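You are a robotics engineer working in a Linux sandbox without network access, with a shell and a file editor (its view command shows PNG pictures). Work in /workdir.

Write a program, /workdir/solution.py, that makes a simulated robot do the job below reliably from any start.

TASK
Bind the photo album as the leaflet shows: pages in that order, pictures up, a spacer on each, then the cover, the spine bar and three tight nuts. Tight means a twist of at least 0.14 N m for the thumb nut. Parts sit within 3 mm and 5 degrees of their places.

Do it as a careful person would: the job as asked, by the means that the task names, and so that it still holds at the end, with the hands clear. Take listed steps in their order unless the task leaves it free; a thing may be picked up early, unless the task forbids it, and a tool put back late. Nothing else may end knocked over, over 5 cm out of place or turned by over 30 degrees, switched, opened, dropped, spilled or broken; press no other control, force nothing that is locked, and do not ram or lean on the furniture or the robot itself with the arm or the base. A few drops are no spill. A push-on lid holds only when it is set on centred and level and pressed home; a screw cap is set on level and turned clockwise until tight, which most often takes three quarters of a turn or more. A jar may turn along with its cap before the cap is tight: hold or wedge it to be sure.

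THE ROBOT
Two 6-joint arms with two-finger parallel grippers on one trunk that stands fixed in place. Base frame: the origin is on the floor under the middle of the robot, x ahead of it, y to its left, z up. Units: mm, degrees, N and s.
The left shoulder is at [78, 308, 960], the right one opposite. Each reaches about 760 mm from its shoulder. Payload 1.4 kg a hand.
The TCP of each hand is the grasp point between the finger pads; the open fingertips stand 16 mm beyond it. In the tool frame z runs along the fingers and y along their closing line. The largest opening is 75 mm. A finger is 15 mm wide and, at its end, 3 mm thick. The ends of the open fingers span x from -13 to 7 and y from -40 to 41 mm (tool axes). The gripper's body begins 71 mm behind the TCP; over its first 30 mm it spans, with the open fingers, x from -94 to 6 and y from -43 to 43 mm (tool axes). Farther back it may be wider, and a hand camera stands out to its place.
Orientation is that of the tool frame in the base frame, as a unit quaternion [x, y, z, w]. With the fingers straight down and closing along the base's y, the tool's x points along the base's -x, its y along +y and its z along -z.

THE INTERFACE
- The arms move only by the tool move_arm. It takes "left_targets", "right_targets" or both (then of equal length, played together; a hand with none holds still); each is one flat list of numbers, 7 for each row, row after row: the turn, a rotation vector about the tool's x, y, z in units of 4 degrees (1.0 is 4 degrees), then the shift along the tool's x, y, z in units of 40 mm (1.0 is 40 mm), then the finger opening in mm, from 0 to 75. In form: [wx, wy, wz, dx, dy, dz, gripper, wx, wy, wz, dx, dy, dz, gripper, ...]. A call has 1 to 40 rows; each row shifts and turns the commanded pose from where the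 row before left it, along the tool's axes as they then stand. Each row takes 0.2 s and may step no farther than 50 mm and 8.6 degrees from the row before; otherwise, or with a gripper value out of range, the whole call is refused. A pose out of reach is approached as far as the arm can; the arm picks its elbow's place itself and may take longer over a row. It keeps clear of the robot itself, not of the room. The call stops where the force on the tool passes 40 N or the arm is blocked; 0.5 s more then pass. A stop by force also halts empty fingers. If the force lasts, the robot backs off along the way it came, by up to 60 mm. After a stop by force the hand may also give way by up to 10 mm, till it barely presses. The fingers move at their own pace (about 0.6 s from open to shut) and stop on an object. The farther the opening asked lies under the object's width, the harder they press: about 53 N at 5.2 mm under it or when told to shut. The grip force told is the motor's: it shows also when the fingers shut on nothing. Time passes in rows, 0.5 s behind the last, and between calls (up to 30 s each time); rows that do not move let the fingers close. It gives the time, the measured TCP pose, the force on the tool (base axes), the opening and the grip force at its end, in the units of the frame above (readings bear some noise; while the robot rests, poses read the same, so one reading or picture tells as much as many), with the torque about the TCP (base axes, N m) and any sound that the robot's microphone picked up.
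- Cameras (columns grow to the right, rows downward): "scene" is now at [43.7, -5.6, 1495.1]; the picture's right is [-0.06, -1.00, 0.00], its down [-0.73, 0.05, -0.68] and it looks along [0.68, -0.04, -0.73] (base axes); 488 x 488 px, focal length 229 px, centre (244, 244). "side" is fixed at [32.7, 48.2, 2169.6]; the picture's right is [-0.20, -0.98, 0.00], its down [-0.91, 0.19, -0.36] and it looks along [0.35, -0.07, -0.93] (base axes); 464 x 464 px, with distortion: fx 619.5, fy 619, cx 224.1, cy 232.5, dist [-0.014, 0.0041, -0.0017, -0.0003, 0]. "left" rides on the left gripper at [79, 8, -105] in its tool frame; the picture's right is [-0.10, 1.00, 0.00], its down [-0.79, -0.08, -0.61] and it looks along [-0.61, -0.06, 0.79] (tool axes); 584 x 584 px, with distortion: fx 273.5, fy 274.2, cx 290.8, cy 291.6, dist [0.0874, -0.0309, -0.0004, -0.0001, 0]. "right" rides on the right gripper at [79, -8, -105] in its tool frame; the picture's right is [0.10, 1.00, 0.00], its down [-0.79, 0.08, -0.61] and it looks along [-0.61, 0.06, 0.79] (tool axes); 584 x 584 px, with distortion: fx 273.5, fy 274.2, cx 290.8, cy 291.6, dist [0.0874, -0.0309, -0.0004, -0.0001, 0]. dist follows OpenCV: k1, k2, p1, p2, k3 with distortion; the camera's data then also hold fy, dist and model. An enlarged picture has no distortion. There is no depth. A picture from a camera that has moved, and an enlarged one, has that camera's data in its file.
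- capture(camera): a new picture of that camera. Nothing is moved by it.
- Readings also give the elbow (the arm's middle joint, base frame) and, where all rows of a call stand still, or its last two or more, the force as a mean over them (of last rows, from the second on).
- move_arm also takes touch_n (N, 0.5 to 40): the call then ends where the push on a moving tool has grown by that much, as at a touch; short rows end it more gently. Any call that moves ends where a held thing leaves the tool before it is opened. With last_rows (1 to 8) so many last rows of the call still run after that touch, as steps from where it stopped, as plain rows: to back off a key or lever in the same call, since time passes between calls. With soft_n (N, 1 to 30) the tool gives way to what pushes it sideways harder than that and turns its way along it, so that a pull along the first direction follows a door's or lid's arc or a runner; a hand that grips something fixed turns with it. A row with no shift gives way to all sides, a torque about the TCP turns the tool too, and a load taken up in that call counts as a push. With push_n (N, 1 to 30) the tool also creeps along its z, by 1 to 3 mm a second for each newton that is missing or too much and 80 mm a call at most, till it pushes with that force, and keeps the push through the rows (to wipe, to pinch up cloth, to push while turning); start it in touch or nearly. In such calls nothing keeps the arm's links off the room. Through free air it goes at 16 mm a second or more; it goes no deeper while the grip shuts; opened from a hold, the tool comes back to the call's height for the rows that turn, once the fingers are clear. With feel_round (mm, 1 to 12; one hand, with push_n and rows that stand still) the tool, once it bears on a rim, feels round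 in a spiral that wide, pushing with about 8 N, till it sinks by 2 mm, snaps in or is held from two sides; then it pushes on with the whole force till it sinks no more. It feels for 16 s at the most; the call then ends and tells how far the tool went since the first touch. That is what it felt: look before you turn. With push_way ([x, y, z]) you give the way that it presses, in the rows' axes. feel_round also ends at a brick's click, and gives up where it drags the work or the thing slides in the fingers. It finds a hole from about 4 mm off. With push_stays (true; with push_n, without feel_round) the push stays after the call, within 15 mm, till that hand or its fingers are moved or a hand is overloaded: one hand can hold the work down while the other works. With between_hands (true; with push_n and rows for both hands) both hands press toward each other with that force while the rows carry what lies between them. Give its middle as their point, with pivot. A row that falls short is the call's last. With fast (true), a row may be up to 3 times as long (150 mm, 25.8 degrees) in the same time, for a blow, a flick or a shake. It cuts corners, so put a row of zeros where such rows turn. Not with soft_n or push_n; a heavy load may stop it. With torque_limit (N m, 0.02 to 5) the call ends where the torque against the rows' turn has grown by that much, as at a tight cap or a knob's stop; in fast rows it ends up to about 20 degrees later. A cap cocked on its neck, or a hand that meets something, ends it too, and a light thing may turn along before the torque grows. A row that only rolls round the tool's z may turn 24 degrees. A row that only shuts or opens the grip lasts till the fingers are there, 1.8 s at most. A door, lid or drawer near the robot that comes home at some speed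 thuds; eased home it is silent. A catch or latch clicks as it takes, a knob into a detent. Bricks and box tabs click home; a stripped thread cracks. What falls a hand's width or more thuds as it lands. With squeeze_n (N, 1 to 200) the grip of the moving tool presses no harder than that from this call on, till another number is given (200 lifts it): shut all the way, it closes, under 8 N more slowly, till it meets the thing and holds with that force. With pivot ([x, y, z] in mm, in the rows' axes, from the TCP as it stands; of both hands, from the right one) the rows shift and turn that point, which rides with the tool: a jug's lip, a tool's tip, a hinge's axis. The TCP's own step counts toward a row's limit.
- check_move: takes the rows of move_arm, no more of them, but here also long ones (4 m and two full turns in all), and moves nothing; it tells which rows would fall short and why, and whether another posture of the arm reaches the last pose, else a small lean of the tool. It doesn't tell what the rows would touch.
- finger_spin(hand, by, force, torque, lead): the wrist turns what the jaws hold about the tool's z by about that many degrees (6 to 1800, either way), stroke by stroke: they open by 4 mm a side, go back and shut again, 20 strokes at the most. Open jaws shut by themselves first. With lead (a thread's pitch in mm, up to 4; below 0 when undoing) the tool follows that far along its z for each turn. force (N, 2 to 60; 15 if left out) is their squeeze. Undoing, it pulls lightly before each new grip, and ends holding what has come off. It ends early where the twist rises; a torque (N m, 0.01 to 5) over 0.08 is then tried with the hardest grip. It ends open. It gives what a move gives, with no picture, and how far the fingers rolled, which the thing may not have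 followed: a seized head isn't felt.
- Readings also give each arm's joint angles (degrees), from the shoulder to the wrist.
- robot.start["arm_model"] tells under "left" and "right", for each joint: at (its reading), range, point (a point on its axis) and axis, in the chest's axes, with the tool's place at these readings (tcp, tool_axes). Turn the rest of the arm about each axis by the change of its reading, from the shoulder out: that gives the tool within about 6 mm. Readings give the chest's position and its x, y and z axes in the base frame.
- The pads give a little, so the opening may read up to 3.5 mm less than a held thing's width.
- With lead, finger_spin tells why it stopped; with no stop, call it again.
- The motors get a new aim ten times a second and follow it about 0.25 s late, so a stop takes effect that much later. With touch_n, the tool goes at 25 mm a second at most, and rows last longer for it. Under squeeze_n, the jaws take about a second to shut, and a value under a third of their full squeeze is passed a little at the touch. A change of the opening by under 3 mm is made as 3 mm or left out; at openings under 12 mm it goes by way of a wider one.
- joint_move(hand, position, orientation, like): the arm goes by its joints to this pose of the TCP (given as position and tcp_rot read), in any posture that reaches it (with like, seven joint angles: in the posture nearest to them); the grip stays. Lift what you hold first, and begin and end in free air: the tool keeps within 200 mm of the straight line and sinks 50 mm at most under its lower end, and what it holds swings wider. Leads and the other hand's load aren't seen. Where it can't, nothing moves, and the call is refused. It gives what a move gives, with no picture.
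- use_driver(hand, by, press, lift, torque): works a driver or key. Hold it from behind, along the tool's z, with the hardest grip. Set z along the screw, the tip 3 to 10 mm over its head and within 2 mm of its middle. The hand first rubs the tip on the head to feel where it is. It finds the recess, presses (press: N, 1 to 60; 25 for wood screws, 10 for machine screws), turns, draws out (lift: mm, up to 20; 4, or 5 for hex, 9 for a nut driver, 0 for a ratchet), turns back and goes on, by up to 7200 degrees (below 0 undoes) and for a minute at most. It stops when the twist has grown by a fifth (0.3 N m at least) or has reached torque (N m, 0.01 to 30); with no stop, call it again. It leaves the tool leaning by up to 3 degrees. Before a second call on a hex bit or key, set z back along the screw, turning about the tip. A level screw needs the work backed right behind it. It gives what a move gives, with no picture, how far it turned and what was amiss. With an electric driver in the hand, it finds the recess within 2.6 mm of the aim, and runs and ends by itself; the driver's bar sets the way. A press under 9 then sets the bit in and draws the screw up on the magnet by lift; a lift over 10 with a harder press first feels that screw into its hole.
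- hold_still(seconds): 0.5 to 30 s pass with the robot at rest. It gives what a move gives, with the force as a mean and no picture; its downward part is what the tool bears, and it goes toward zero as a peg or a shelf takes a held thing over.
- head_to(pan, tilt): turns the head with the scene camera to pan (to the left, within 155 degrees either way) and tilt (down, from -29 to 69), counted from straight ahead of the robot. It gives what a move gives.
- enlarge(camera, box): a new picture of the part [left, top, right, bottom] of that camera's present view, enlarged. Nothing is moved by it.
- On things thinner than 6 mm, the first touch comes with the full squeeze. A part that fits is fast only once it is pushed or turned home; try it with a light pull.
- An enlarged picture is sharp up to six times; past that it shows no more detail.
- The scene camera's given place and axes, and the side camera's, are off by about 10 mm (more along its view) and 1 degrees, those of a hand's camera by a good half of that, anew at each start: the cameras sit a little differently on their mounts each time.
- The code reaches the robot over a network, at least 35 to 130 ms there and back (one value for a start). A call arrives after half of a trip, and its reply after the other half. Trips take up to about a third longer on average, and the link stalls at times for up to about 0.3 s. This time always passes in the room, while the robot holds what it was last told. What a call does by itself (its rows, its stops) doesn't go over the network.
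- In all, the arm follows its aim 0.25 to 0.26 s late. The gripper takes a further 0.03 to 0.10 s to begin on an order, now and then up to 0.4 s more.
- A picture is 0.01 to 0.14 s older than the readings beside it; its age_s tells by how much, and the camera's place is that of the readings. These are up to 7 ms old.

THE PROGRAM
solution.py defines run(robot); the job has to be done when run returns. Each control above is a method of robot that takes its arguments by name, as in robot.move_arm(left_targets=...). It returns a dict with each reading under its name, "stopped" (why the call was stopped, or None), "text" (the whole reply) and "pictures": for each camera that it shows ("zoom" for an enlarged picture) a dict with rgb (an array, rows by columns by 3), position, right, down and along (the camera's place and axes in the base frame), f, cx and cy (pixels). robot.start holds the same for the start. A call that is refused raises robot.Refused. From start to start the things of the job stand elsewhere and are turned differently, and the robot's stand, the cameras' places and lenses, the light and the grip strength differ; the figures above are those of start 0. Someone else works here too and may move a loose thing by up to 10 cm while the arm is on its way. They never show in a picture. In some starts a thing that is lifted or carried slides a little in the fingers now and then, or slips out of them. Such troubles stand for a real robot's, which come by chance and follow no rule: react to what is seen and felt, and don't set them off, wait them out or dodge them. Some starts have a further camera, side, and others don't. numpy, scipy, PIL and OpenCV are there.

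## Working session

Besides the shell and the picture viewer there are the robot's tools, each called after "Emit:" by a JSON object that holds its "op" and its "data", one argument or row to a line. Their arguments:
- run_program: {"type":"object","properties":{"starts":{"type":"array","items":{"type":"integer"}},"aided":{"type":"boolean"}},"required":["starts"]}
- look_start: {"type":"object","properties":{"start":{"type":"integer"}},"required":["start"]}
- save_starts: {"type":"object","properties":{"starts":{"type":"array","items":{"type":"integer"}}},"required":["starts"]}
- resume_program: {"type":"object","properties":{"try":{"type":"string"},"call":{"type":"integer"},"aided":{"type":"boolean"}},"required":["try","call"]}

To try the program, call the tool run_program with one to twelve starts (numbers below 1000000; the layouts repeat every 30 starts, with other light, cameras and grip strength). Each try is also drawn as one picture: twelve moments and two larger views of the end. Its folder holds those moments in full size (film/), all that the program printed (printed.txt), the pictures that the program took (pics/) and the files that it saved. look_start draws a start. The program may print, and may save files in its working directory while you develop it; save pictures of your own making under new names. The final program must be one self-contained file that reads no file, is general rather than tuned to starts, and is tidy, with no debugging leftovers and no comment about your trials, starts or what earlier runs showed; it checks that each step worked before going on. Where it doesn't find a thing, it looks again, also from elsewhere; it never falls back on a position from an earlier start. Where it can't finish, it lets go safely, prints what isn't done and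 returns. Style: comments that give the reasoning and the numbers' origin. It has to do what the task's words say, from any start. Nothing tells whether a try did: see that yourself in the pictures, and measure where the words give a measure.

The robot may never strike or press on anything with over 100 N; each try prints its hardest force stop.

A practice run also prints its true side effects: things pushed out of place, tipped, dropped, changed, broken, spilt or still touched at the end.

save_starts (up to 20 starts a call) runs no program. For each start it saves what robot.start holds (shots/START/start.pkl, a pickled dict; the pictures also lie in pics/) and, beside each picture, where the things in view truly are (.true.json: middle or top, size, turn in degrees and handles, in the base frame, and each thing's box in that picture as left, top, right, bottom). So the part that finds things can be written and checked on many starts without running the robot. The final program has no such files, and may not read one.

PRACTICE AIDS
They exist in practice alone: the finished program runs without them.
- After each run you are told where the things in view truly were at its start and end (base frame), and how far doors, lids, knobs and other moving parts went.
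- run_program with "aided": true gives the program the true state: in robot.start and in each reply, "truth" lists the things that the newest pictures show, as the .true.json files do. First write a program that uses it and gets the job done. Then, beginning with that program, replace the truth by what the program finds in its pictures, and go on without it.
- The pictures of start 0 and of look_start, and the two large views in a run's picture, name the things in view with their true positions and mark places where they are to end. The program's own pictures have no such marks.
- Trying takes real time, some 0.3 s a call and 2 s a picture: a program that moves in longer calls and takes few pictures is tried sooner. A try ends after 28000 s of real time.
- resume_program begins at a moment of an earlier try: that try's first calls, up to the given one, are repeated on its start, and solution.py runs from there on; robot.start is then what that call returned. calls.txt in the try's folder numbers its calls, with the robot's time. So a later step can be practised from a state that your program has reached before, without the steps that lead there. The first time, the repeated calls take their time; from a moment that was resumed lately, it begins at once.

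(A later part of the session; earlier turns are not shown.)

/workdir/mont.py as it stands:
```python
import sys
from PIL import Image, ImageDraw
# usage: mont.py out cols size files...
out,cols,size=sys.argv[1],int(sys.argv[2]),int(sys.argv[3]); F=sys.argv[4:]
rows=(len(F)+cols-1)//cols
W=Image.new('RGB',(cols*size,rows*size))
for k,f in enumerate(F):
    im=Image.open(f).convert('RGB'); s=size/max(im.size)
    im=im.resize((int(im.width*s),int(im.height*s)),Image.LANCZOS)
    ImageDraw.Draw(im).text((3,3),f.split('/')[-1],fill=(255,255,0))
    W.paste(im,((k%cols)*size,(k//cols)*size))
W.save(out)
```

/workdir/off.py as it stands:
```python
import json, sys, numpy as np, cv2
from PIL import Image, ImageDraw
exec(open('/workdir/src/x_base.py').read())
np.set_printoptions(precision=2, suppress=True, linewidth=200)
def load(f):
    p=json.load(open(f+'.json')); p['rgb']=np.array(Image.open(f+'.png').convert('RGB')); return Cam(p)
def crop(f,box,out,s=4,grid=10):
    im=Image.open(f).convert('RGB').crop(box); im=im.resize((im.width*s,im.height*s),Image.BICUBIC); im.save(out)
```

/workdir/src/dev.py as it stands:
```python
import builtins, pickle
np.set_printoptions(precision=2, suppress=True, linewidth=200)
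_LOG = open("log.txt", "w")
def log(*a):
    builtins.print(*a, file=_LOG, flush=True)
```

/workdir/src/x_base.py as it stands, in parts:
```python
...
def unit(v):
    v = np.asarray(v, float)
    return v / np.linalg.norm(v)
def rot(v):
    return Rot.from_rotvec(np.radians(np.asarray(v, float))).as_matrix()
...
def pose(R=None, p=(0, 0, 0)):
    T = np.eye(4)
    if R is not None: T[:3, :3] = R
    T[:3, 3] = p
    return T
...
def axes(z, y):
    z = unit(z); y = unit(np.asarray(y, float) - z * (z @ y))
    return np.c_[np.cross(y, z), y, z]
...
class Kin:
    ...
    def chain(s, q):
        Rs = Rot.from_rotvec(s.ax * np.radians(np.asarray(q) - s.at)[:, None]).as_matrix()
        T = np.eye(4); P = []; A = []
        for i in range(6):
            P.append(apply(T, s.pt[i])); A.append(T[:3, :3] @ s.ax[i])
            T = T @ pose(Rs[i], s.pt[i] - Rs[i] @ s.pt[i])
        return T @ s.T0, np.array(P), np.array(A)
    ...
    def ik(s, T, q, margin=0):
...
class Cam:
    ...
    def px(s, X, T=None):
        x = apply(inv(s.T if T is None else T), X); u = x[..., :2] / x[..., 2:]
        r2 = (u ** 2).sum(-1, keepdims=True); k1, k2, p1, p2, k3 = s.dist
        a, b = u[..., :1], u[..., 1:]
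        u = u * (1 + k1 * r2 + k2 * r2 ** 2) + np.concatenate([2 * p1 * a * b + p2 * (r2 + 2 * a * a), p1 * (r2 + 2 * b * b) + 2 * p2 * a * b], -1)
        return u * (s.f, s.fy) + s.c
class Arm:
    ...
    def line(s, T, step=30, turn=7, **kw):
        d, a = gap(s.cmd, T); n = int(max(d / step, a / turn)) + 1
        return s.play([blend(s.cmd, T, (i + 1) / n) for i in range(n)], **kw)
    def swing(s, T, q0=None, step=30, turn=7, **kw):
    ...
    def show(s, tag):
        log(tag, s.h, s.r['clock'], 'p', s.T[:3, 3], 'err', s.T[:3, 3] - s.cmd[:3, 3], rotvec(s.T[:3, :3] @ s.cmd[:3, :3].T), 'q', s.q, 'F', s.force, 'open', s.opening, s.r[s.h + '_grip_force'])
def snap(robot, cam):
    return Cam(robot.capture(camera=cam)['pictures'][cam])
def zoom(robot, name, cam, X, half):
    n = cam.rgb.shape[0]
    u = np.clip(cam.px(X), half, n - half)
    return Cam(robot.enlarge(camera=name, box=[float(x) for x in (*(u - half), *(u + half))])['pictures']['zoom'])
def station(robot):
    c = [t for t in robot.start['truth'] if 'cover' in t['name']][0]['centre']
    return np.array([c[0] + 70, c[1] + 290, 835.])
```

View /workdir/v/a.png

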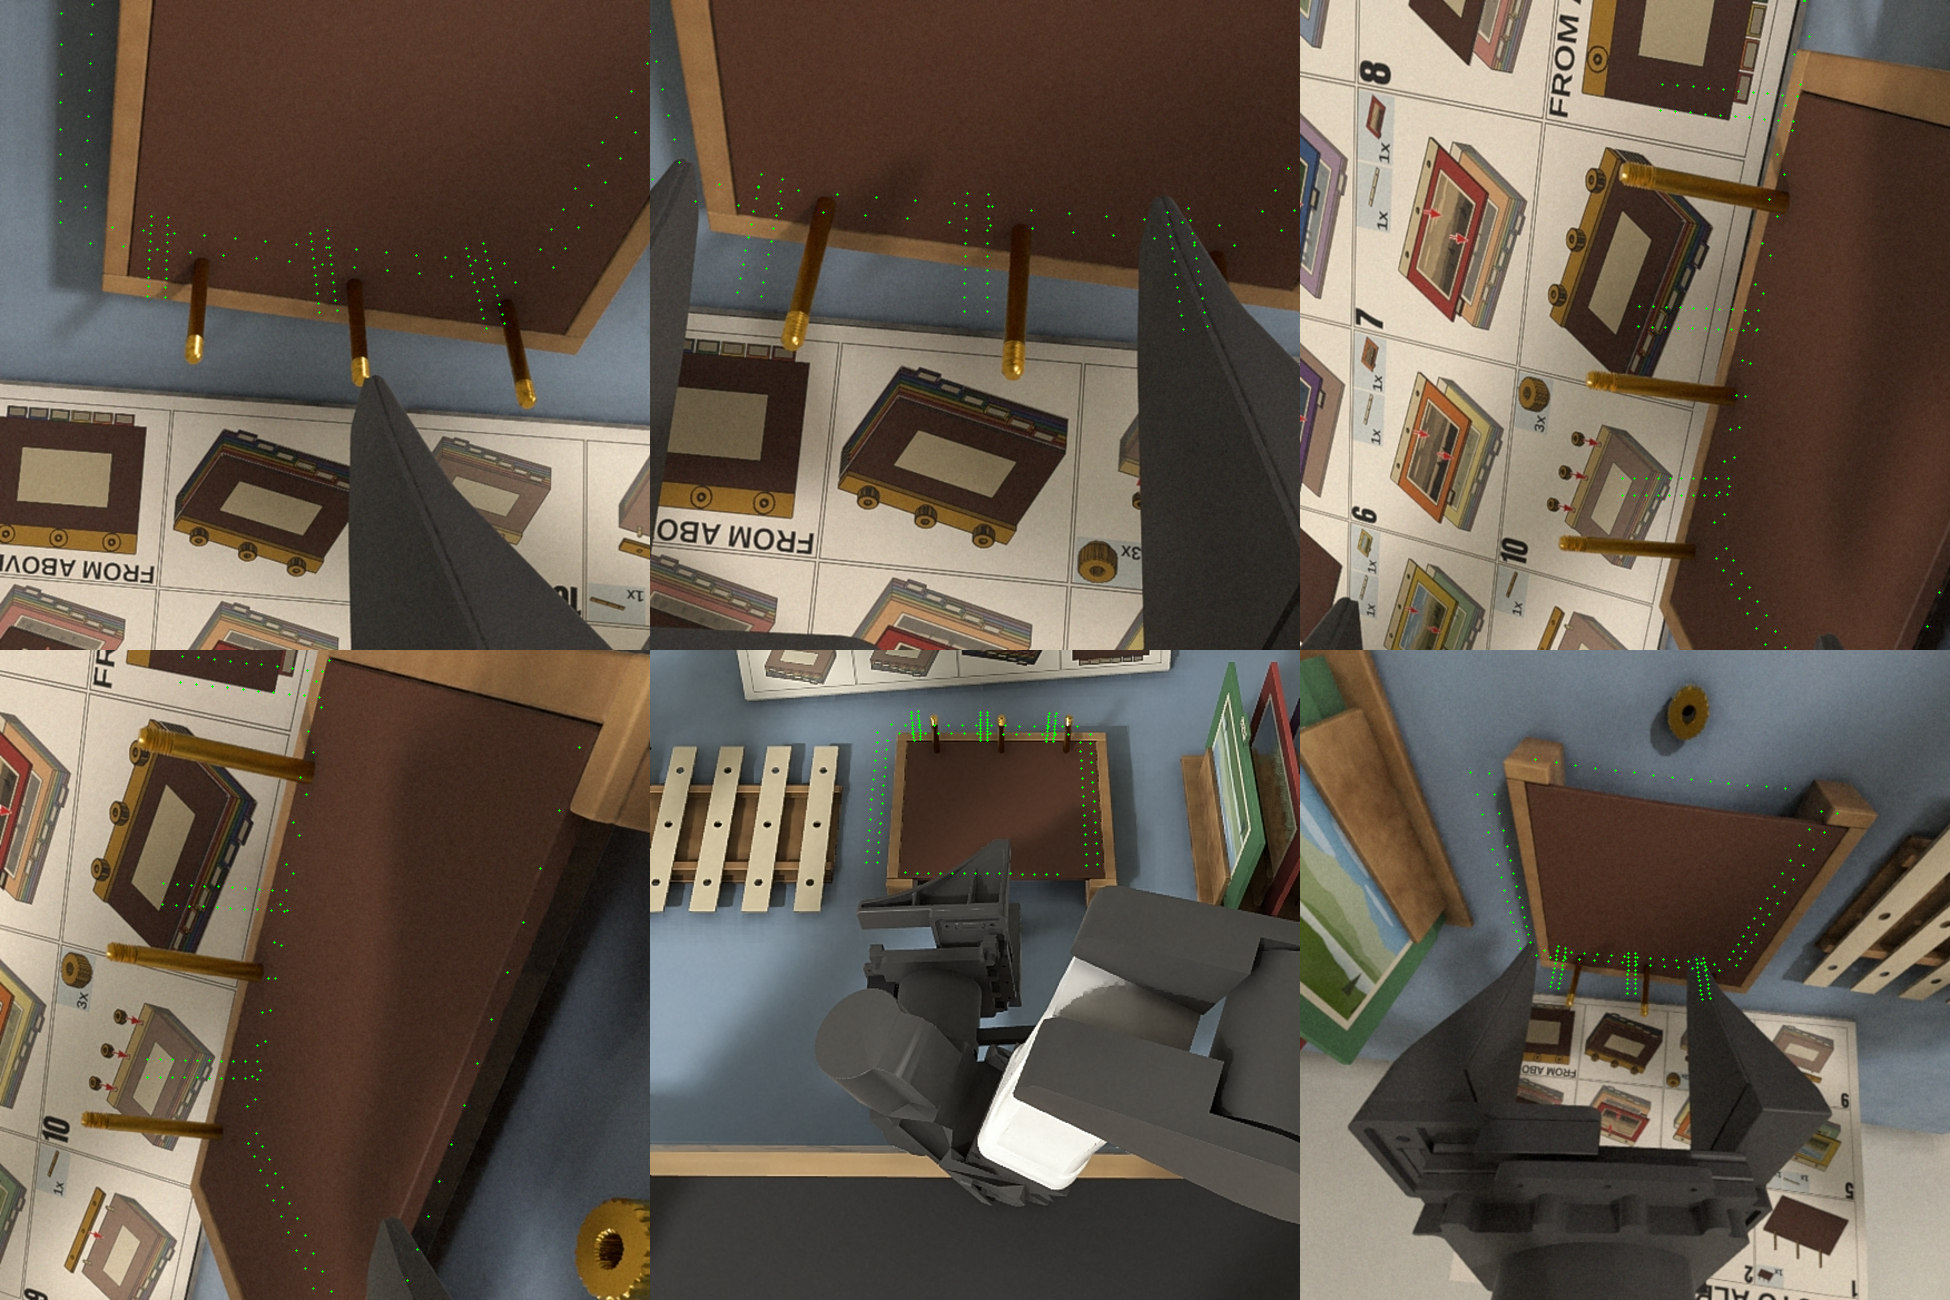

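```bash
cd /workdir; cat > t.py <<'E'
from off import *
from scipy.ndimage import map_coordinates
P='runs/006_start6/pics/'
names=['003_zoom','008_zoom','014_zoom','020_zoom','023_zoom','007_right']
C=[load(P+n) for n in names]
def seg(a,b,n=14): 
    a,b=np.array(a,float),np.array(b,float); return a+(b-a)*np.linspace(.06,.94,n)[:,None],np.tile(unit(b-a),(n,1))
def circ(c,r,n=12):
    a=np.arange(n)*2*np.pi/n; return c+r*np.c_[np.cos(a),np.sin(a),0*a],np.c_[-np.sin(a),np.cos(a),0*a]
G='x0 y0 z0 H sp r xb xf yw xr yr zr rh rt ch'.split()
g0=np.array([540,10,785,51,58,3,11,-129,85,20,94,1,3.6,1.8,1.5])
def model(g,eye,k):
    x0,y0,z0,H,sp,r,xb,xf,yw,xr,yr,zr,rh,rt,ch=g
    S=np.array([x0,y0,z0]); E=[]
    for y in (-sp,0,sp):
        c=S+(0,y,0); n=unit(np.cross(c-eye,[0,0,1]))*r
        for s in (1,-1): E.append(seg(c+s*n+(0,0,3),c+s*n+(0,0,H-12),10))
        a=np.arctan2(*(c-eye)[1::-1])+np.linspace(-1,1,7); 
        E.append((c+(0,0,H)+rt*np.c_[np.cos(a),np.sin(a),0*a],np.c_[-np.sin(a),np.cos(a),0*a]))
        a=a+np.pi; E.append((c+r*np.c_[np.cos(a),np.sin(a),0*a],np.c_[-np.sin(a),np.cos(a),0*a]))
    for s in (1,-1):
        if s*(eye[1]-y0)<yr: E.append(seg(S+(xf,s*yr,zr),S+(xr,s*yr,zr)))
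        if s*(eye[1]-y0)>yw or k==4 or k==5: E.append(seg(S+(xf,s*yw,zr),S+(xb,s*yw,zr)))
    E.append(seg(S+(xr,-yr,zr),S+(xr,yr,zr)));E.append(seg(S+(xb,-yw,0),S+(xb,yw,0)));E.append(seg(S+(xf,-70,0),S+(xf,70,0)))
    if k in (4,5):
        for y in (173,217,261):
            for x in (-sp,0,sp): E.append(circ(np.array([480+x,y,758]),rh))
            E.append(seg((395,y+11,758),(565,y+11,758)));E.append(seg((565,y-11,758),(565,y+11,758),4))
    return np.vstack([e[0] for e in E]),np.vstack([e[1] for e in E])
clicks=[dict(t0=(194,356),t1=(360,379),t2=(527,401),b0=(201,264),b1=(354,285),b2=(507,305),r0=(103,291),r1=(574,353)),
dict(t0=(142,341),t1=(364,372),b0=(177,203),b1=(370,230),b2=(570,258),r0=(65,229)),
dict(t0=(323,174),t1=(288,379),t2=(261,543),b0=(484,201),b1=(436,396),b2=(393,550),r1=(360,605)),
dict(t0=(140,89),t1=(108,300),t2=(83,468),b0=(311,121),b1=(260,321),b2=(220,481),r1=(191,535),f0=(603,74)),
dict(t0=(284,67),t1=(352,67),t2=(419,67),b0=(286,100),b1=(352,100),b2=(417,100),r0=(246,83),r1=(455,83),f0=(250,228),f1=(450,228),h0=(173,120),h1=(167,174),h2=(161,232),h3=(77,120),h4=(57,232)),
dict(t0=(270,352),t1=(345,364),b0=(278,309),b1=(346,317),r0=(243,313),r1=(441,342),f0=(225,135),f1=(543,177),h1=(584,262),h0=(545,316))]
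def pt(g,n,k):
    x0,y0,z0,H,sp,r,xb,xf,yw,xr,yr,zr=g[:12]; S=np.array([x0,y0,z0]); i=int(n[1]); f=-1 if k==4 else 1
    if n[0]=='h': return np.array([(480+sp,173,758),(480,173,758),(480-sp,173,758),(480+sp,261,758),(480-sp,261,758)][i])
    return S+{'t':(0,f*(i-1)*sp,H),'b':(0,f*(i-1)*sp,0),'r':(xr,f*(2*i-1)*yr,zr),'f':(xf,f*(2*i-1)*yw,zr)}[n[0]]
ng=len(g0)
def Ts(x): return [pose(rot(x[ng+6*k:ng+6*k+3])@c.T[:3,:3],c.T[:3,3]+x[ng+6*k+3:ng+6*k+6]) for k,c in enumerate(C)]
def prior(x): return np.r_[(x[:ng]-g0)/np.r_[20,20,[3]*(ng-2)],(x[ng:].reshape(-1,6)/[4,4,4,15,15,15]).ravel()]
def f(x):
    return np.r_[np.concatenate([c.px(pt(x,n,k),T)*650/len(c.rgb)-uv for k,(c,T) in enumerate(zip(C,Ts(x))) for n,uv in clicks[k].items()]),prior(x)]
r=least_squares(f,np.r_[g0,np.zeros(36)],loss='soft_l1');x=r.x;print(dict(zip(G,x.round(1).tolist())),np.abs(r.fun).max())
I=[cv2.GaussianBlur(np.sqrt(c.rgb.astype(np.float32)),(0,0),.7) for c in C]
for reach in (4,3,2,2,1.5):
    obs=[]
    for k,(c,T) in enumerate(zip(C,Ts(x))):
        X,t=model(x[:ng],T[:3,3],k); u=c.px(X,T); d=c.px(X+.1*t,T)-u; n=np.c_[-d[:,1],d[:,0]]/np.linalg.norm(d,axis=1)[:,None]
        s=np.arange(-reach-1,reach+1.01,.25); Q=u[:,None]+n[:,None]*s[None,:,None]-.5
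        V=np.stack([map_coordinates(I[k][...,j],[Q[...,1],Q[...,0]],order=1,mode='nearest') for j in range(3)],-1)
        g=np.linalg.norm(V[:,4:]-V[:,:-4],axis=-1); j=g.argmax(1); ok=(j>0)&(j<g.shape[1]-1)&(g.max(1)>.35)&(u>3).all(1)&(u<len(c.rgb)-3).all(1)
        obs.append((ok,u+n*s[j+2][:,None],n,T[:3,3].copy()))
    def f(x): return np.r_[np.concatenate([(((c.px(model(x[:ng],o[3],k)[0],T)-o[1])*o[2]).sum(1))[o[0]]/.4 for k,(c,T,o) in enumerate(zip(C,Ts(x),obs))]),prior(x)]
    r=least_squares(f,x,loss='cauchy');x=r.x;print(dict(zip(G,x.round(2).tolist())),np.median(np.abs(r.fun))*.4)
print(x[ng:].reshape(-1,6))
W=Image.new('RGB',(1950,1300))
for k,(c,T) in enumerate(zip(C,Ts(x))):
    X,t=model(x[:ng],T[:3,3],k); im=Image.fromarray(c.rgb).resize((650,650)); d=ImageDraw.Draw(im)
    for u in c.px(X,T)*650/len(c.rgb): d.point(tuple(u),fill=(0,255,0))
    W.paste(im,(k%3*650,k//3*650))
W.save('v/a.png')
E
python3 t.py
```

```text
{'x0': 543.9, 'y0': 9.9, 'z0': 780.8, 'H': 49.3, 'sp': 57.5, 'r': 3.0, 'xb': 11.0, 'xf': -128.1, 'yw': 84.3, 'xr': 20.1, 'yr': 93.3, 'zr': -0.9, 'rh': 3.6, 'rt': 1.8, 'ch': 1.5} 11.492971682015764Traceback (most recent call last):
  File "/workdir/t.py", line 56, in <module>
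    r=least_squares(f,x,loss='cauchy');x=r.x;print(dict(zip(G,x.round(2).tolist())),np.median(np.abs(r.fun))*.4)
    return func(*args, **kwargs)
    result = trf(vector_fun.fun, vector_fun.jac, x0, f0, J0, lb, ub, ftol, xtol,
                 gtol, max_nfev, x_scale, loss_function, tr_solver,
                 tr_options.copy(), verbose, callback=callback_wrapped)
    return trf_no_bounds(
        fun, jac, x0, f0, J0, ftol, xtol, gtol, max_nfev, x_scale,
        loss_function, tr_solver, tr_options, verbose, callback=callback)
    f_new = fun(x_new)
    self._update_fun()
    ~~~~~~~~~~~~~~~~^^
    self.f = self.fun_wrapped(xp_copy(self.x))
             ~~~~~~~~~~~~~~~~^^^^^^^^^^^^^^^^^
    return np.atleast_1d(self.fun(x))
                         ~~~~~~~~^^^
    return self.f(x, *self.args, **self.kwargs)
           ~~~~~~^^^^^^^^^^^^^^^^^^^^^^^^^^^^^^
  File "/workdir/t.py", line 55, in f
    def f(x): return np.r_[np.concatenate([(((c.px(model(x[:ng],o[3],k)[0],T)-o[1])*o[2]).sum(1))[o[0]]/.4 for k,(c,T,o) in enumerate(zip(C,Ts(x),obs))]),prior(x)]
                                              ~~~~~~~~~~~~~~~~~~~~~~~~~~~~~~~^~~~~
ValueError: operands could not be broadcast together with shapes (186,2) (172,2) 
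```

```bash
cd /workdir; sed -i 's/eye\[1\]-y0/eye[1]-10/g' t.py; python3 t.py
```

```text
{'x0': 543.9, 'y0': 9.9, 'z0': 780.8, 'H': 49.3, 'sp': 57.5, 'r': 3.0, 'xb': 11.0, 'xf': -128.1, 'yw': 84.3, 'xr': 20.1, 'yr': 93.3, 'zr': -0.9, 'rh': 3.6, 'rt': 1.8, 'ch': 1.5} 11.492971682015764Traceback (most recent call last):
  File "/workdir/t.py", line 56, in <module>
    r=least_squares(f,x,loss='cauchy');x=r.x;print(dict(zip(G,x.round(2).tolist())),np.median(np.abs(r.fun))*.4)
    return func(*args, **kwargs)
    result = trf(vector_fun.fun, vector_fun.jac, x0, f0, J0, lb, ub, ftol, xtol,
                 gtol, max_nfev, x_scale, loss_function, tr_solver,
                 tr_options.copy(), verbose, callback=callback_wrapped)
    return trf_no_bounds(
        fun, jac, x0, f0, J0, ftol, xtol, gtol, max_nfev, x_scale,
        loss_function, tr_solver, tr_options, verbose, callback=callback)
    f_new = fun(x_new)
    self._update_fun()
    ~~~~~~~~~~~~~~~~^^
    self.f = self.fun_wrapped(xp_copy(self.x))
             ~~~~~~~~~~~~~~~~^^^^^^^^^^^^^^^^^
    return np.atleast_1d(self.fun(x))
                         ~~~~~~~~^^^
    return self.f(x, *self.args, **self.kwargs)
           ~~~~~~^^^^^^^^^^^^^^^^^^^^^^^^^^^^^^
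  File "/workdir/t.py", line 55, in f
    def f(x): return np.r_[np.concatenate([(((c.px(model(x[:ng],o[3],k)[0],T)-o[1])*o[2]).sum(1))[o[0]]/.4 for k,(c,T,o) in enumerate(zip(C,Ts(x),obs))]),prior(x)]
                                              ~~~~~~~~~~~~~~~~~~~~~~~~~~~~~~~^~~~~
ValueError: operands could not be broadcast together with shapes (186,2) (172,2) 
```

```bash
cd /workdir; sed -i 's/eye\[1\]-10)<yr/eye[1]-10)<94/; s/eye\[1\]-10)>yw/eye[1]-10)>85/' t.py; python3 t.py 2>&1 | tail -14
```

```text
{'x0': 543.9, 'y0': 9.9, 'z0': 780.8, 'H': 49.3, 'sp': 57.5, 'r': 3.0, 'xb': 11.0, 'xf': -128.1, 'yw': 84.3, 'xr': 20.1, 'yr': 93.3, 'zr': -0.9, 'rh': 3.6, 'rt': 1.8, 'ch': 1.5} 11.492971682015764
{'x0': 544.35, 'y0': 10.35, 'z0': 779.24, 'H': 50.1, 'sp': 57.95, 'r': 2.65, 'xb': 11.0, 'xf': -130.77, 'yw': 85.49, 'xr': 20.57, 'yr': 94.54, 'zr': -0.11, 'rh': 3.03, 'rt': 1.79, 'ch': 1.5} 0.3101647972851711
{'x0': 544.49, 'y0': 10.3, 'z0': 779.8, 'H': 49.9, 'sp': 57.9, 'r': 2.67, 'xb': 11.08, 'xf': -131.08, 'yw': 85.51, 'xr': 20.22, 'yr': 94.44, 'zr': 0.1, 'rh': 3.03, 'rt': 2.24, 'ch': 1.5} 0.2664608925051001
{'x0': 543.75, 'y0': 10.35, 'z0': 780.13, 'H': 50.06, 'sp': 57.85, 'r': 2.67, 'xb': 11.09, 'xf': -130.5, 'yw': 85.32, 'xr': 20.39, 'yr': 94.28, 'zr': 0.01, 'rh': 3.03, 'rt': 1.83, 'ch': 1.5} 0.2672565771222865
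{'x0': 544.25, 'y0': 10.25, 'z0': 779.93, 'H': 50.11, 'sp': 57.91, 'r': 2.67, 'xb': 11.13, 'xf': -130.95, 'yw': 85.56, 'xr': 20.43, 'yr': 94.41, 'zr': 0.05, 'rh': 3.04, 'rt': 1.92, 'ch': 1.5} 0.25939055170153824
{'x0': 543.77, 'y0': 10.32, 'z0': 780.19, 'H': 50.07, 'sp': 57.83, 'r': 2.66, 'xb': 11.14, 'xf': -130.62, 'yw': 85.44, 'xr': 20.57, 'yr': 94.35, 'zr': -0.08, 'rh': 3.03, 'rt': 1.82, 'ch': 1.5} 0.25717086053078175
[[-3.78  2.8   0.05 -1.64 -0.28 -0.46]
 [-4.05  2.31  0.26 -1.1  -3.26 -2.75]
 [-5.67 -0.02 -0.18 12.54 -9.82 -8.27]
 [-5.78  0.33 -0.78 11.96 -6.98 -6.73]
 [ 0.83  0.45 -0.09  4.89  6.51 14.6 ]
 [-4.21  2.65  0.1  -0.69 -2.21 -1.27]]
```

```bash
cd /workdir; cat > t.py <<'E'
from off import *
import pickle,glob
np.set_printoptions(precision=0,suppress=True)
m=pickle.load(open('shots/0/start.pkl','rb'))['arm_model']
K={h:Kin(m[h],np.array([0,0,960.])) for h in m}
st={}
for i in range(30):
    c=[t['centre'] for t in json.load(open(f'shots/{i}/pics/000_scene.true.json'))['things'] if 'cover' in t['name']][0]
    st.setdefault((c[0],c[1]+290),[]).append(i)
print(st)
def marg(k,q): 
    return min((q-k.rng[:,0]).min(),(k.rng[:,1]-q).min(),(q[2]-22)/2)
k=K['right']
for (X,Y) in sorted(st):
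    out=[]
    for e in (-45,-25,0,25):
      for lam in (-20,-10,0,10,20):
        # page frame: x spine dir, y left, z picture; origin middle hole
        G=pose(rot([0,0,-lam])@axes([1,0,0],[0,0,1]),(-121,-e,0))
        ms=[]
        for dy in (-391,-187):
            P=pose(np.c_[[0,0,-1],[-1,0,0],[0,1,0]],(X,Y+dy,759))
            q,er=k.ik(P@G,[0,50,60,60,90,0]); ms.append(marg(k,q) if er<.5 else -9)
        for z,tau in ((845,0),(800,4)):
            q2,er=k.ik(pose(rot([0,tau,0]),(X+74,Y,z))@G,[55,60,110,-70,145,95]); ms.append(marg(k,q2) if er<.5 else -9)
        out.append((min(ms),e,lam,np.array(ms),q2))
    out.sort(key=lambda o:-o[0]); print(X,Y)
    for o in out[:3]: print('   ',round(o[0]),*o[1:])
E
python3 t.py
```

```text
{(520.0, -40.0): [0, 20, 22, 26], (420.0, -40.0): [1, 4, 10], (420.0, 10.0): [2, 8], (420.0, -90.0): [3], (520.0, 60.0): [5, 11], (470.0, 10.0): [6, 27], (470.0, -40.0): [7, 14, 15, 29], (470.0, 60.0): [9, 12, 18, 21, 24, 25], (520.0, 110.0): [13, 28], (470.0, 110.0): [16, 19], (520.0, 10.0): [17], (420.0, 60.0): [23]}
420.0 -90.0
    -9 -45 -20 [ 1.  7. -9. -9.] [ 42.  65. 175. -88. 112.  93.]
    -9 -45 -10 [14. 19. -9. -9.] [ 49.  64. 167. -88. 129.  94.]
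    -9 -45 0 [27. 31. -9. -9.] [ 55.  64. 154. -88. 145.  96.]
420.0 -40.0
    -9 -45 -20 [ 4.  6. -9. -9.] [ 50.  64. 153. -88. 120.  94.]
    -9 -45 -10 [17. 18. -9. -9.] [ 56.  64. 146. -88. 136.  95.]
    -9 -45 0 [29. 30. -9. -9.] [ 61.  62. 139. -88. 150.  97.]
420.0 10.0
    -9 -45 -20 [ 6.  5. -9. -9.] [ 56.  64. 138. -88. 126.  94.]
    -9 -45 -10 [18. 17. -9. -9.] [ 61.  63. 133. -88. 141.  96.]
    -9 -45 0 [30. 29. -9. -9.] [ 65.  62. 128. -88. 154.  98.]
420.0 60.0
    4 -45 10 [43. 39.  4.  7.] [ 70.  62. 110. -61. 169. 111.]
    1 -25 10 [42. 36.  1.  9.] [ 69.  61. 115. -66. 168. 109.]
    -9 -45 -20 [ 7.  2. -9. -9.] [ 61.  64. 125. -88. 131.  95.]
470.0 -40.0
    -9 -45 -20 [-9 -9 -9 -9] [ 43.  64. 140. -88. 113.  93.]
    -9 -45 -10 [ 8. 11. -9. -9.] [ 48.  63. 137. -88. 128.  94.]
    -9 -45 0 [23. 25. -9. -9.] [ 53.  63. 132. -88. 143.  95.]
470.0 10.0
    3 -45 20 [43. 41.  5.  3.] [ 63.  62. 109. -54. 172. 115.]
    1 -25 20 [40. 38.  1.  6.] [ 61.  61. 114. -62. 171. 112.]
    -9 -45 -20 [-9 -9 -9 -9] [ 49.  64. 129. -88. 119.  93.]
470.0 60.0
    8 -45 10 [38. 32.  8. 15.] [ 64.  66. 104. -66. 163. 103.]
    5 -25 10 [35. 28.  5. 16.] [ 63.  65. 109. -71. 162. 102.]
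    4 -45 0 [26. 20.  4. 11.] [ 61.  65. 110. -77. 151.  97.]
470.0 110.0
    13 -45 0 [26. 16. 13. 20.] [ 64.  69.  97. -67. 154.  98.]
    12 -25 10 [35. 24. 12. 13.] [ 65.  68.  96. -58. 165. 104.]
    11 -45 10 [38. 27. 11. 12.] [ 66.  70.  90. -53. 166. 105.]
520.0 -40.0
    2 -45 20 [33. 36.  2. 14.] [ 53.  64. 113. -74. 163. 101.]
    -9 -45 -20 [-9 -9 -9 -9] [ 37.  64. 128. -88. 107.  93.]
    -9 -45 -10 [-9 -9 -9 -9] [ 42.  64. 127. -88. 122.  93.]
520.0 10.0
    10 -45 20 [36. 34. 10. 12.] [ 57.  66. 102. -62. 166. 104.]
    7 -25 20 [32. 31.  7. 13.] [ 55.  65. 107. -67. 165. 103.]
    5 -45 10 [28. 26.  5. 13.] [ 55.  65. 109. -75. 154.  98.]
520.0 60.0
    13 -45 10 [29. 23. 13. 19.] [ 58.  69.  96. -65. 158.  99.]
    11 0 20 [29. 22. 11. 11.] [ 57.  66. 101. -60. 167. 105.]
    10 -25 10 [26. 18. 10. 19.] [ 57.  67. 102. -69. 157.  98.]
520.0 110.0
    17 -45 10 [30. 17. 17. 17.] [ 61.  74.  81. -53. 161. 101.]
    11 -25 10 [26. 11. 18. 18.] [ 60.  72.  88. -58. 160. 100.]
    9 25 20 [24.  9.  9. 10.] [ 59.  68.  94. -53. 168. 107.]
```

```bash
cd /workdir; cat > t.py <<'E'
from off import *
import pickle,glob
np.set_printoptions(precision=0,suppress=True)
m=pickle.load(open('shots/0/start.pkl','rb'))['arm_model']
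K={h:Kin(m[h],np.array([0,0,960.])) for h in m}
st=[(420,-90),(420,-40),(420,10),(420,60),(470,-40),(470,10),(470,60),(470,110),(520,-40),(520,10),(520,60),(520,110)]
def marg(k,q): 
    return min((q-k.rng[:,0]).min(),(k.rng[:,1]-q).min(),(q[2]-22)/2)
k=K['right']
for (X,Y) in st:
  print(X,Y)
  for tau in (4,8,12,16):
    out=[]
    for e in (-50,-25,0):
      for lam in (-10,-5,0,5,10,15):
        G=pose(rot([0,0,-lam])@axes([1,0,0],[0,0,1]),(-121,-e,0))
        ms=[]
        P=pose(np.c_[[0,0,-1],[-1,0,0],[0,1,0]],(X,Y-187,759))
        q,er=k.ik(P@G,[0,50,60,60,90,0]); ms.append(marg(k,q) if er<.5 else -9)
        for z in (840,800):
            q2,er=k.ik(pose(rot([0,tau,0]),(X+74,Y,z))@G,[55,60,110,-70,145,95]); ms.append(marg(k,q2) if er<.5 else -9)
        out.append((min(ms),e,lam,np.array(ms),q2,k.chain(q2)[1][3:5].ravel()))
    out.sort(key=lambda o:-o[0])
    for o in out[:1]: 
        if o[0]>0: print('   tau',tau,round(o[0]),*o[1:])
E
python3 t.py
```

```text
420 -90
   tau 8 5 -25 15 [45.  5.  5.] [ 59.  51. 146. -82. 162. 113.] [ 169. -121.  873.  213.  -50.  876.]
   tau 12 8 -50 5 [37.  8.  8.] [ 57.  46. 148. -80. 150. 110.] [ 173. -126.  891.  219.  -56.  896.]
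   tau 16 7 -50 0 [31.  7.  7.] [ 54.  40. 151. -75. 141. 111.] [ 179. -138.  911.  228.  -70.  915.]
420 -40
   tau 4 7 -50 15 [47.  7.  7.] [ 65.  58. 129. -75. 170. 111.] [173. -52. 848. 208.  24. 857.]
   tau 8 8 -50 5 [37. 10.  8.] [ 62.  53. 137. -80. 156. 108.] [174. -81. 866. 213.  -7. 877.]
   tau 12 8 -50 0 [31.  8.  8.] [ 60.  47. 141. -75. 148. 110.] [179. -93. 889. 221. -20. 896.]
   tau 16 10 -50 -10 [19. 10. 10.] [ 55.  43. 146. -77. 132. 108.] [ 188. -118.  903.  236.  -50.  913.]
420 10
   tau 4 11 -50 10 [41. 11. 11.] [ 68.  61. 121. -74. 167. 107.] [175. -19. 843. 207.  57. 858.]
   tau 8 12 -50 0 [30. 12. 12.] [ 65.  55. 129. -76. 154. 106.] [179. -47. 863. 215.  27. 877.]
   tau 12 11 -50 -10 [18. 12. 11.] [ 61.  50. 135. -77. 139. 106.] [188. -73. 881. 229.  -1. 895.]
   tau 16 10 0 -10 [10. 10. 10.] [ 55.  43. 146. -77. 132. 108.] [ 188. -118.  903.  236.  -50.  913.]
420 60
   tau 4 14 -50 5 [33. 14. 14.] [ 69.  63. 112. -71. 164. 104.] [179.  14. 839. 208.  90. 858.]
   tau 8 13 -50 -5 [22. 13. 13.] [ 66.  57. 120. -71. 150. 105.] [185. -13. 860. 218.  62. 877.]
   tau 12 11 -25 -10 [11. 11. 11.] [ 63.  51. 130. -72. 141. 107.] [191. -49. 881. 229.  24. 895.]
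   tau 16 6 -25 -10 [11.  6.  6.] [ 62.  45. 130. -61. 139. 112.] [196. -47. 907. 235.  27. 912.]
470 -40
   tau 4 7 -50 15 [41. 12.  7.] [ 58.  61. 123. -81. 163. 102.] [214. -51. 837. 256.  18. 859.]
   tau 8 12 -50 10 [38. 12. 12.] [ 57.  55. 128. -73. 156. 106.] [216. -63. 865. 262.   7. 878.]
   tau 12 13 -50 0 [26. 13. 13.] [ 53.  49. 134. -74. 141. 105.] [221. -89. 884. 271. -23. 897.]
   tau 16 13 -25 -5 [14. 13. 13.] [ 47.  43. 141. -73. 130. 105.] [ 225. -124.  904.  282.  -63.  915.]
470 10
   tau 4 13 -25 15 [35. 13. 13.] [ 60.  62. 118. -75. 165. 103.] [216. -26. 839. 257.  44. 859.]
   tau 8 13 -25 5 [28. 14. 13.] [ 57.  56. 126. -75. 151. 104.] [218. -54. 862. 262.  15. 878.]
   tau 12 13 -50 -5 [17. 13. 13.] [ 56.  51. 126. -69. 139. 105.] [227. -56. 882. 274.  12. 896.]
   tau 16 10 -25 -5 [12. 10. 10.] [ 53.  45. 132. -64. 135. 108.] [231. -77. 907. 281. -11. 914.]
470 60
   tau 4 17 -50 5 [28. 19. 17.] [ 63.  66. 106. -71. 158.  99.] [221.  16. 834. 257.  87. 859.]
   tau 8 15 -25 0 [17. 15. 15.] [ 60.  58. 117. -70. 149. 103.] [223. -20. 860. 265.  50. 878.]
   tau 12 11 -50 -5 [14. 11. 11.] [ 59.  54. 115. -59. 143. 107.] [232.  -8. 884. 274.  63. 896.]
   tau 16 7 -25 -5 [8. 7. 7.] [ 57.  48. 121. -54. 139. 111.] [235. -30. 909. 281.  41. 914.]
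470 110
   tau 4 18 -25 5 [19. 18. 18.] [ 64.  68.  99. -66. 159. 100.] [223.  40. 835. 258. 113. 859.]
   tau 8 12 -50 0 [17. 12. 12.] [ 64.  64.  98. -54. 153. 106.] [229.  53. 863. 265. 127. 878.]
   tau 12 9 -50 -5 [9. 9. 9.] [ 63.  59. 102. -49. 146. 109.] [236.  41. 886. 274. 115. 895.]
   tau 16 4 -50 -5 [9. 4. 4.] [ 62.  55. 102. -39. 144. 114.] [241.  44. 912. 281. 118. 913.]
520 -40
   tau 4 9 -50 15 [33. 14.  9.] [ 52.  64. 115. -79. 157.  98.] [257. -47. 833. 306.  16. 859.]
   tau 8 16 -50 10 [29. 16. 16.] [ 50.  57. 120. -72. 150. 102.] [259. -59. 861. 311.   4. 879.]
   tau 12 16 -50 0 [17. 16. 16.] [ 46.  52. 126. -71. 135. 102.] [264. -85. 881. 321. -25. 897.]
   tau 16 12 -50 0 [17. 12. 12.] [ 46.  46. 126. -60. 134. 106.] [270. -83. 907. 328. -23. 916.]
520 10
   tau 4 17 -50 15 [31. 17. 17.] [ 56.  66. 104. -68. 161. 100.] [261.   0. 836. 306.  67. 859.]
   tau 8 16 -50 5 [23. 16. 16.] [ 53.  60. 113. -67. 147. 102.] [264. -27. 859. 312.  39. 879.]
   tau 12 13 -50 0 [15. 13. 13.] [ 51.  54. 116. -61. 140. 105.] [269. -39. 883. 321.  26. 897.]
   tau 16 9 -50 0 [15.  9.  9.] [ 51.  49. 116. -51. 138. 109.] [275. -36. 910. 328.  29. 915.]
520 60
   tau 4 19 -50 5 [19. 21. 19.] [ 57.  69.  98. -69. 152.  97.] [265.  19. 831. 307.  86. 859.]
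   tau 8 14 -50 5 [19. 14. 14.] [ 57.  63. 100. -57. 151. 104.] [268.  21. 862. 312.  90. 878.]
   tau 12 11 -50 0 [11. 11. 11.] [ 55.  58. 104. -52. 144. 107.] [274.   9. 886. 321.  77. 897.]
   tau 16 7 -50 0 [11.  7.  7.] [ 55.  54. 104. -41. 142. 111.] [280.  12. 912. 328.  81. 915.]
520 110
   tau 4 17 -50 10 [18. 17. 17.] [ 61.  75.  80. -52. 161. 101.] [268.  82. 836. 306. 153. 859.]
   tau 8 12 -50 5 [13. 12. 12.] [ 60.  68.  86. -46. 154. 106.] [271.  70. 864. 313. 142. 878.]
   tau 12 5 -50 5 [13.  5.  5.] [ 60.  64.  86. -33. 152. 113.] [277.  74. 893. 319. 146. 896.]
   tau 16 2 -50 0 [2. 4. 4.] [ 58.  59.  90. -31. 145. 114.] [284.  61. 914. 328. 132. 914.]
```

```bash
cd /workdir; cat > src/x1.py <<'E'
def run(robot):
    L, R = Arm(robot, 'left'), Arm(robot, 'right')
    S = station(robot) + (4, 0, -5); log(S)
    for A, s in ((L, 1), (R, -1)):
        A.line(pose(axes([0, 0, -1], [0, 1, 0]), (240, s * 480, 1000)))
    robot.head_to(pan=0, tilt=55)
    c = snap(robot, 'scene')
    for y in (-330, 50, 430):
        zoom(robot, 'scene', c, (430, y, 750), c.f * .3)
    zoom(robot, 'scene', c, S + (-80, 0, -60), c.f * .17)
    if S[0] > 580:
        R.swing(pose(axes([0.4, 0, -1], [0, 1, 0]), S + (-230, -20, 30))); R.show('b')
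        c = snap(robot, 'right'); zoom(robot, 'right', c, S + (-110, 0, -75), 130)
        R.swing(pose(axes([0.4, 0, -1], [0, 1, 0]), S + (-230, -20, -50))); R.show('b')
        c = snap(robot, 'right'); zoom(robot, 'right', c, S + (-110, 0, -75), 150)
E
cat src/x_base.py src/dev.py src/x1.py > solution.py
```

```text
(no output)
```

Emit:
{"op": "run_program", "data": {
  "starts": [0,11],
  "aided": true
}}

```text
start 0: the program ran to its end; ended at 10 s after 14 calls; force stops 0; side effects: none; picture: runs/007_start0/film.png
truly, at the start (base frame, mm): purple album page middle [520.0, -295.0, 824.0], turned 90.0 degrees; spacer strip middle [530.0, 123.0, 756.0], turned -90.0 degrees; blue album page middle [520.0, -397.0, 824.0], turned 90.0 degrees; spacer strip middle [530.0, 167.0, 756.0], turned -90.0 degrees; green album page middle [520.0, -227.0, 824.0], turned 90.0 degrees; spacer strip middle [530.0, 211.0, 756.0], turned -90.0 degrees; yellow album page middle [520.0, -363.0, 824.0], turned 90.0 degrees; spacer strip middle [530.0, 255.0, 756.0], turned -90.0 degrees; orange album page middle [520.0, -431.0, 824.0], turned 90.0 degrees; spacer strip middle [530.0, 299.0, 756.0], turned -90.0 degrees; red album page middle [520.0, -261.0, 824.0], turned 90.0 degrees; spacer strip middle [530.0, 343.0, 756.0], turned -90.0 degrees; album front cover middle [520.0, -330.0, 818.0], turned 90.0 degrees; spine bar middle [530.0, 387.0, 758.0], turned -90.0 degrees; thumb nut middle [469.0, -88.0, 747.0], turned -44.0 degrees; thumb nut middle [392.0, -51.0, 747.0], turned -168.0 degrees
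truly, at the end (base frame, mm): purple album page middle [520.0, -295.0, 824.0], turned 90.0 degrees; spacer strip middle [530.0, 123.0, 756.0], turned -90.0 degrees; blue album page middle [520.0, -397.0, 824.0], turned 90.0 degrees; spacer strip middle [530.0, 167.0, 756.0], turned -90.0 degrees; green album page middle [520.0, -227.0, 824.0], turned 90.0 degrees; spacer strip middle [530.0, 211.0, 756.0], turned -90.0 degrees; yellow album page middle [520.0, -363.0, 824.0], turned 90.0 degrees; spacer strip middle [530.0, 255.0, 756.0], turned -90.0 degrees; orange album page middle [520.0, -431.0, 824.0], turned 90.0 degrees; spacer strip middle [530.0, 299.0, 756.0], turned -90.0 degrees; red album page middle [520.0, -261.0, 824.0], turned 90.0 degrees; spacer strip middle [530.0, 343.0, 756.0], turned -90.0 degrees; album front cover middle [520.0, -330.0, 818.0], turned 90.0 degrees; spine bar middle [530.0, 387.0, 758.0], turned -90.0 degrees; thumb nut middle [469.0, -88.0, 747.0], turned -44.0 degrees; thumb nut middle [392.0, -51.0, 747.0], turned -168.0 degrees

start 11: the program ran to its end; ended at 12 s after 14 calls; force stops 0; side effects: none; picture: runs/007_start11/film.png
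truly, at the start (base frame, mm): purple album page middle [520.0, -195.0, 824.0], turned 90.0 degrees; spacer strip middle [530.0, 223.0, 756.0], turned -90.0 degrees; blue album page middle [520.0, -297.0, 824.0], turned 90.0 degrees; spacer strip middle [530.0, 267.0, 756.0], turned -90.0 degrees; green album page middle [520.0, -127.0, 824.0], turned 90.0 degrees; spacer strip middle [530.0, 311.0, 756.0], turned -90.0 degrees; yellow album page middle [520.0, -263.0, 824.0], turned 90.0 degrees; spacer strip middle [530.0, 355.0, 756.0], turned -90.0 degrees; orange album page middle [520.0, -331.0, 824.0], turned 90.0 degrees; spacer strip middle [530.0, 399.0, 756.0], turned -90.0 degrees; red album page middle [520.0, -161.0, 824.0], turned 90.0 degrees; spacer strip middle [530.0, 443.0, 756.0], turned -90.0 degrees; album front cover middle [520.0, -230.0, 818.0], turned 90.0 degrees; spine bar middle [530.0, 487.0, 758.0], turned -90.0 degrees; thumb nut middle [367.0, 314.0, 747.0], turned 45.0 degrees; thumb nut middle [480.0, 57.0, 747.0], turned -108.0 degrees
truly, at the end (base frame, mm): purple album page middle [520.0, -195.0, 824.0], turned 90.0 degrees; spacer strip middle [530.0, 223.0, 756.0], turned -90.0 degrees; blue album page middle [520.0, -297.0, 824.0], turned 90.0 degrees; spacer strip middle [530.0, 267.0, 756.0], turned -90.0 degrees; green album page middle [520.0, -127.0, 824.0], turned 90.0 degrees; spacer strip middle [530.0, 311.0, 756.0], turned -90.0 degrees; yellow album page middle [520.0, -263.0, 824.0], turned 90.0 degrees; spacer strip middle [530.0, 355.0, 756.0], turned -90.0 degrees; orange album page middle [520.0, -331.0, 824.0], turned 90.0 degrees; spacer strip middle [530.0, 399.0, 756.0], turned -90.0 degrees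; red album page middle [520.0, -161.0, 824.0], turned 90.0 degrees; spacer strip middle [530.0, 443.0, 756.0], turned -90.0 degrees; album front cover middle [520.0, -230.0, 818.0], turned 90.0 degrees; spine bar middle [530.0, 487.0, 758.0], turned -90.0 degrees; thumb nut middle [367.0, 314.0, 747.0], turned 45.0 degrees; thumb nut middle [480.0, 57.0, 747.0], turned -108.0 degrees
```

```bash
cd /workdir; ls runs; ls runs/*start11/pics/*.png | xargs -n1 basename | tr '\n' ' '; F=""; for D in $(ls -d runs/* | tail -2); do F="$F $(ls $D/pics/*zoom.png | tail -3)"; done; python3 mont.py v/a.png 3 600 $F
```

```text
003_start5
004_start0
005_start0
006_start6
007_start0
007_start11
000_left.png 000_right.png 000_scene.png 000_side.png 004_scene.png 005_zoom.png 006_zoom.png 007_zoom.png 008_zoom.png 011_right.png 012_zoom.png 014_right.png 015_zoom.png 
```

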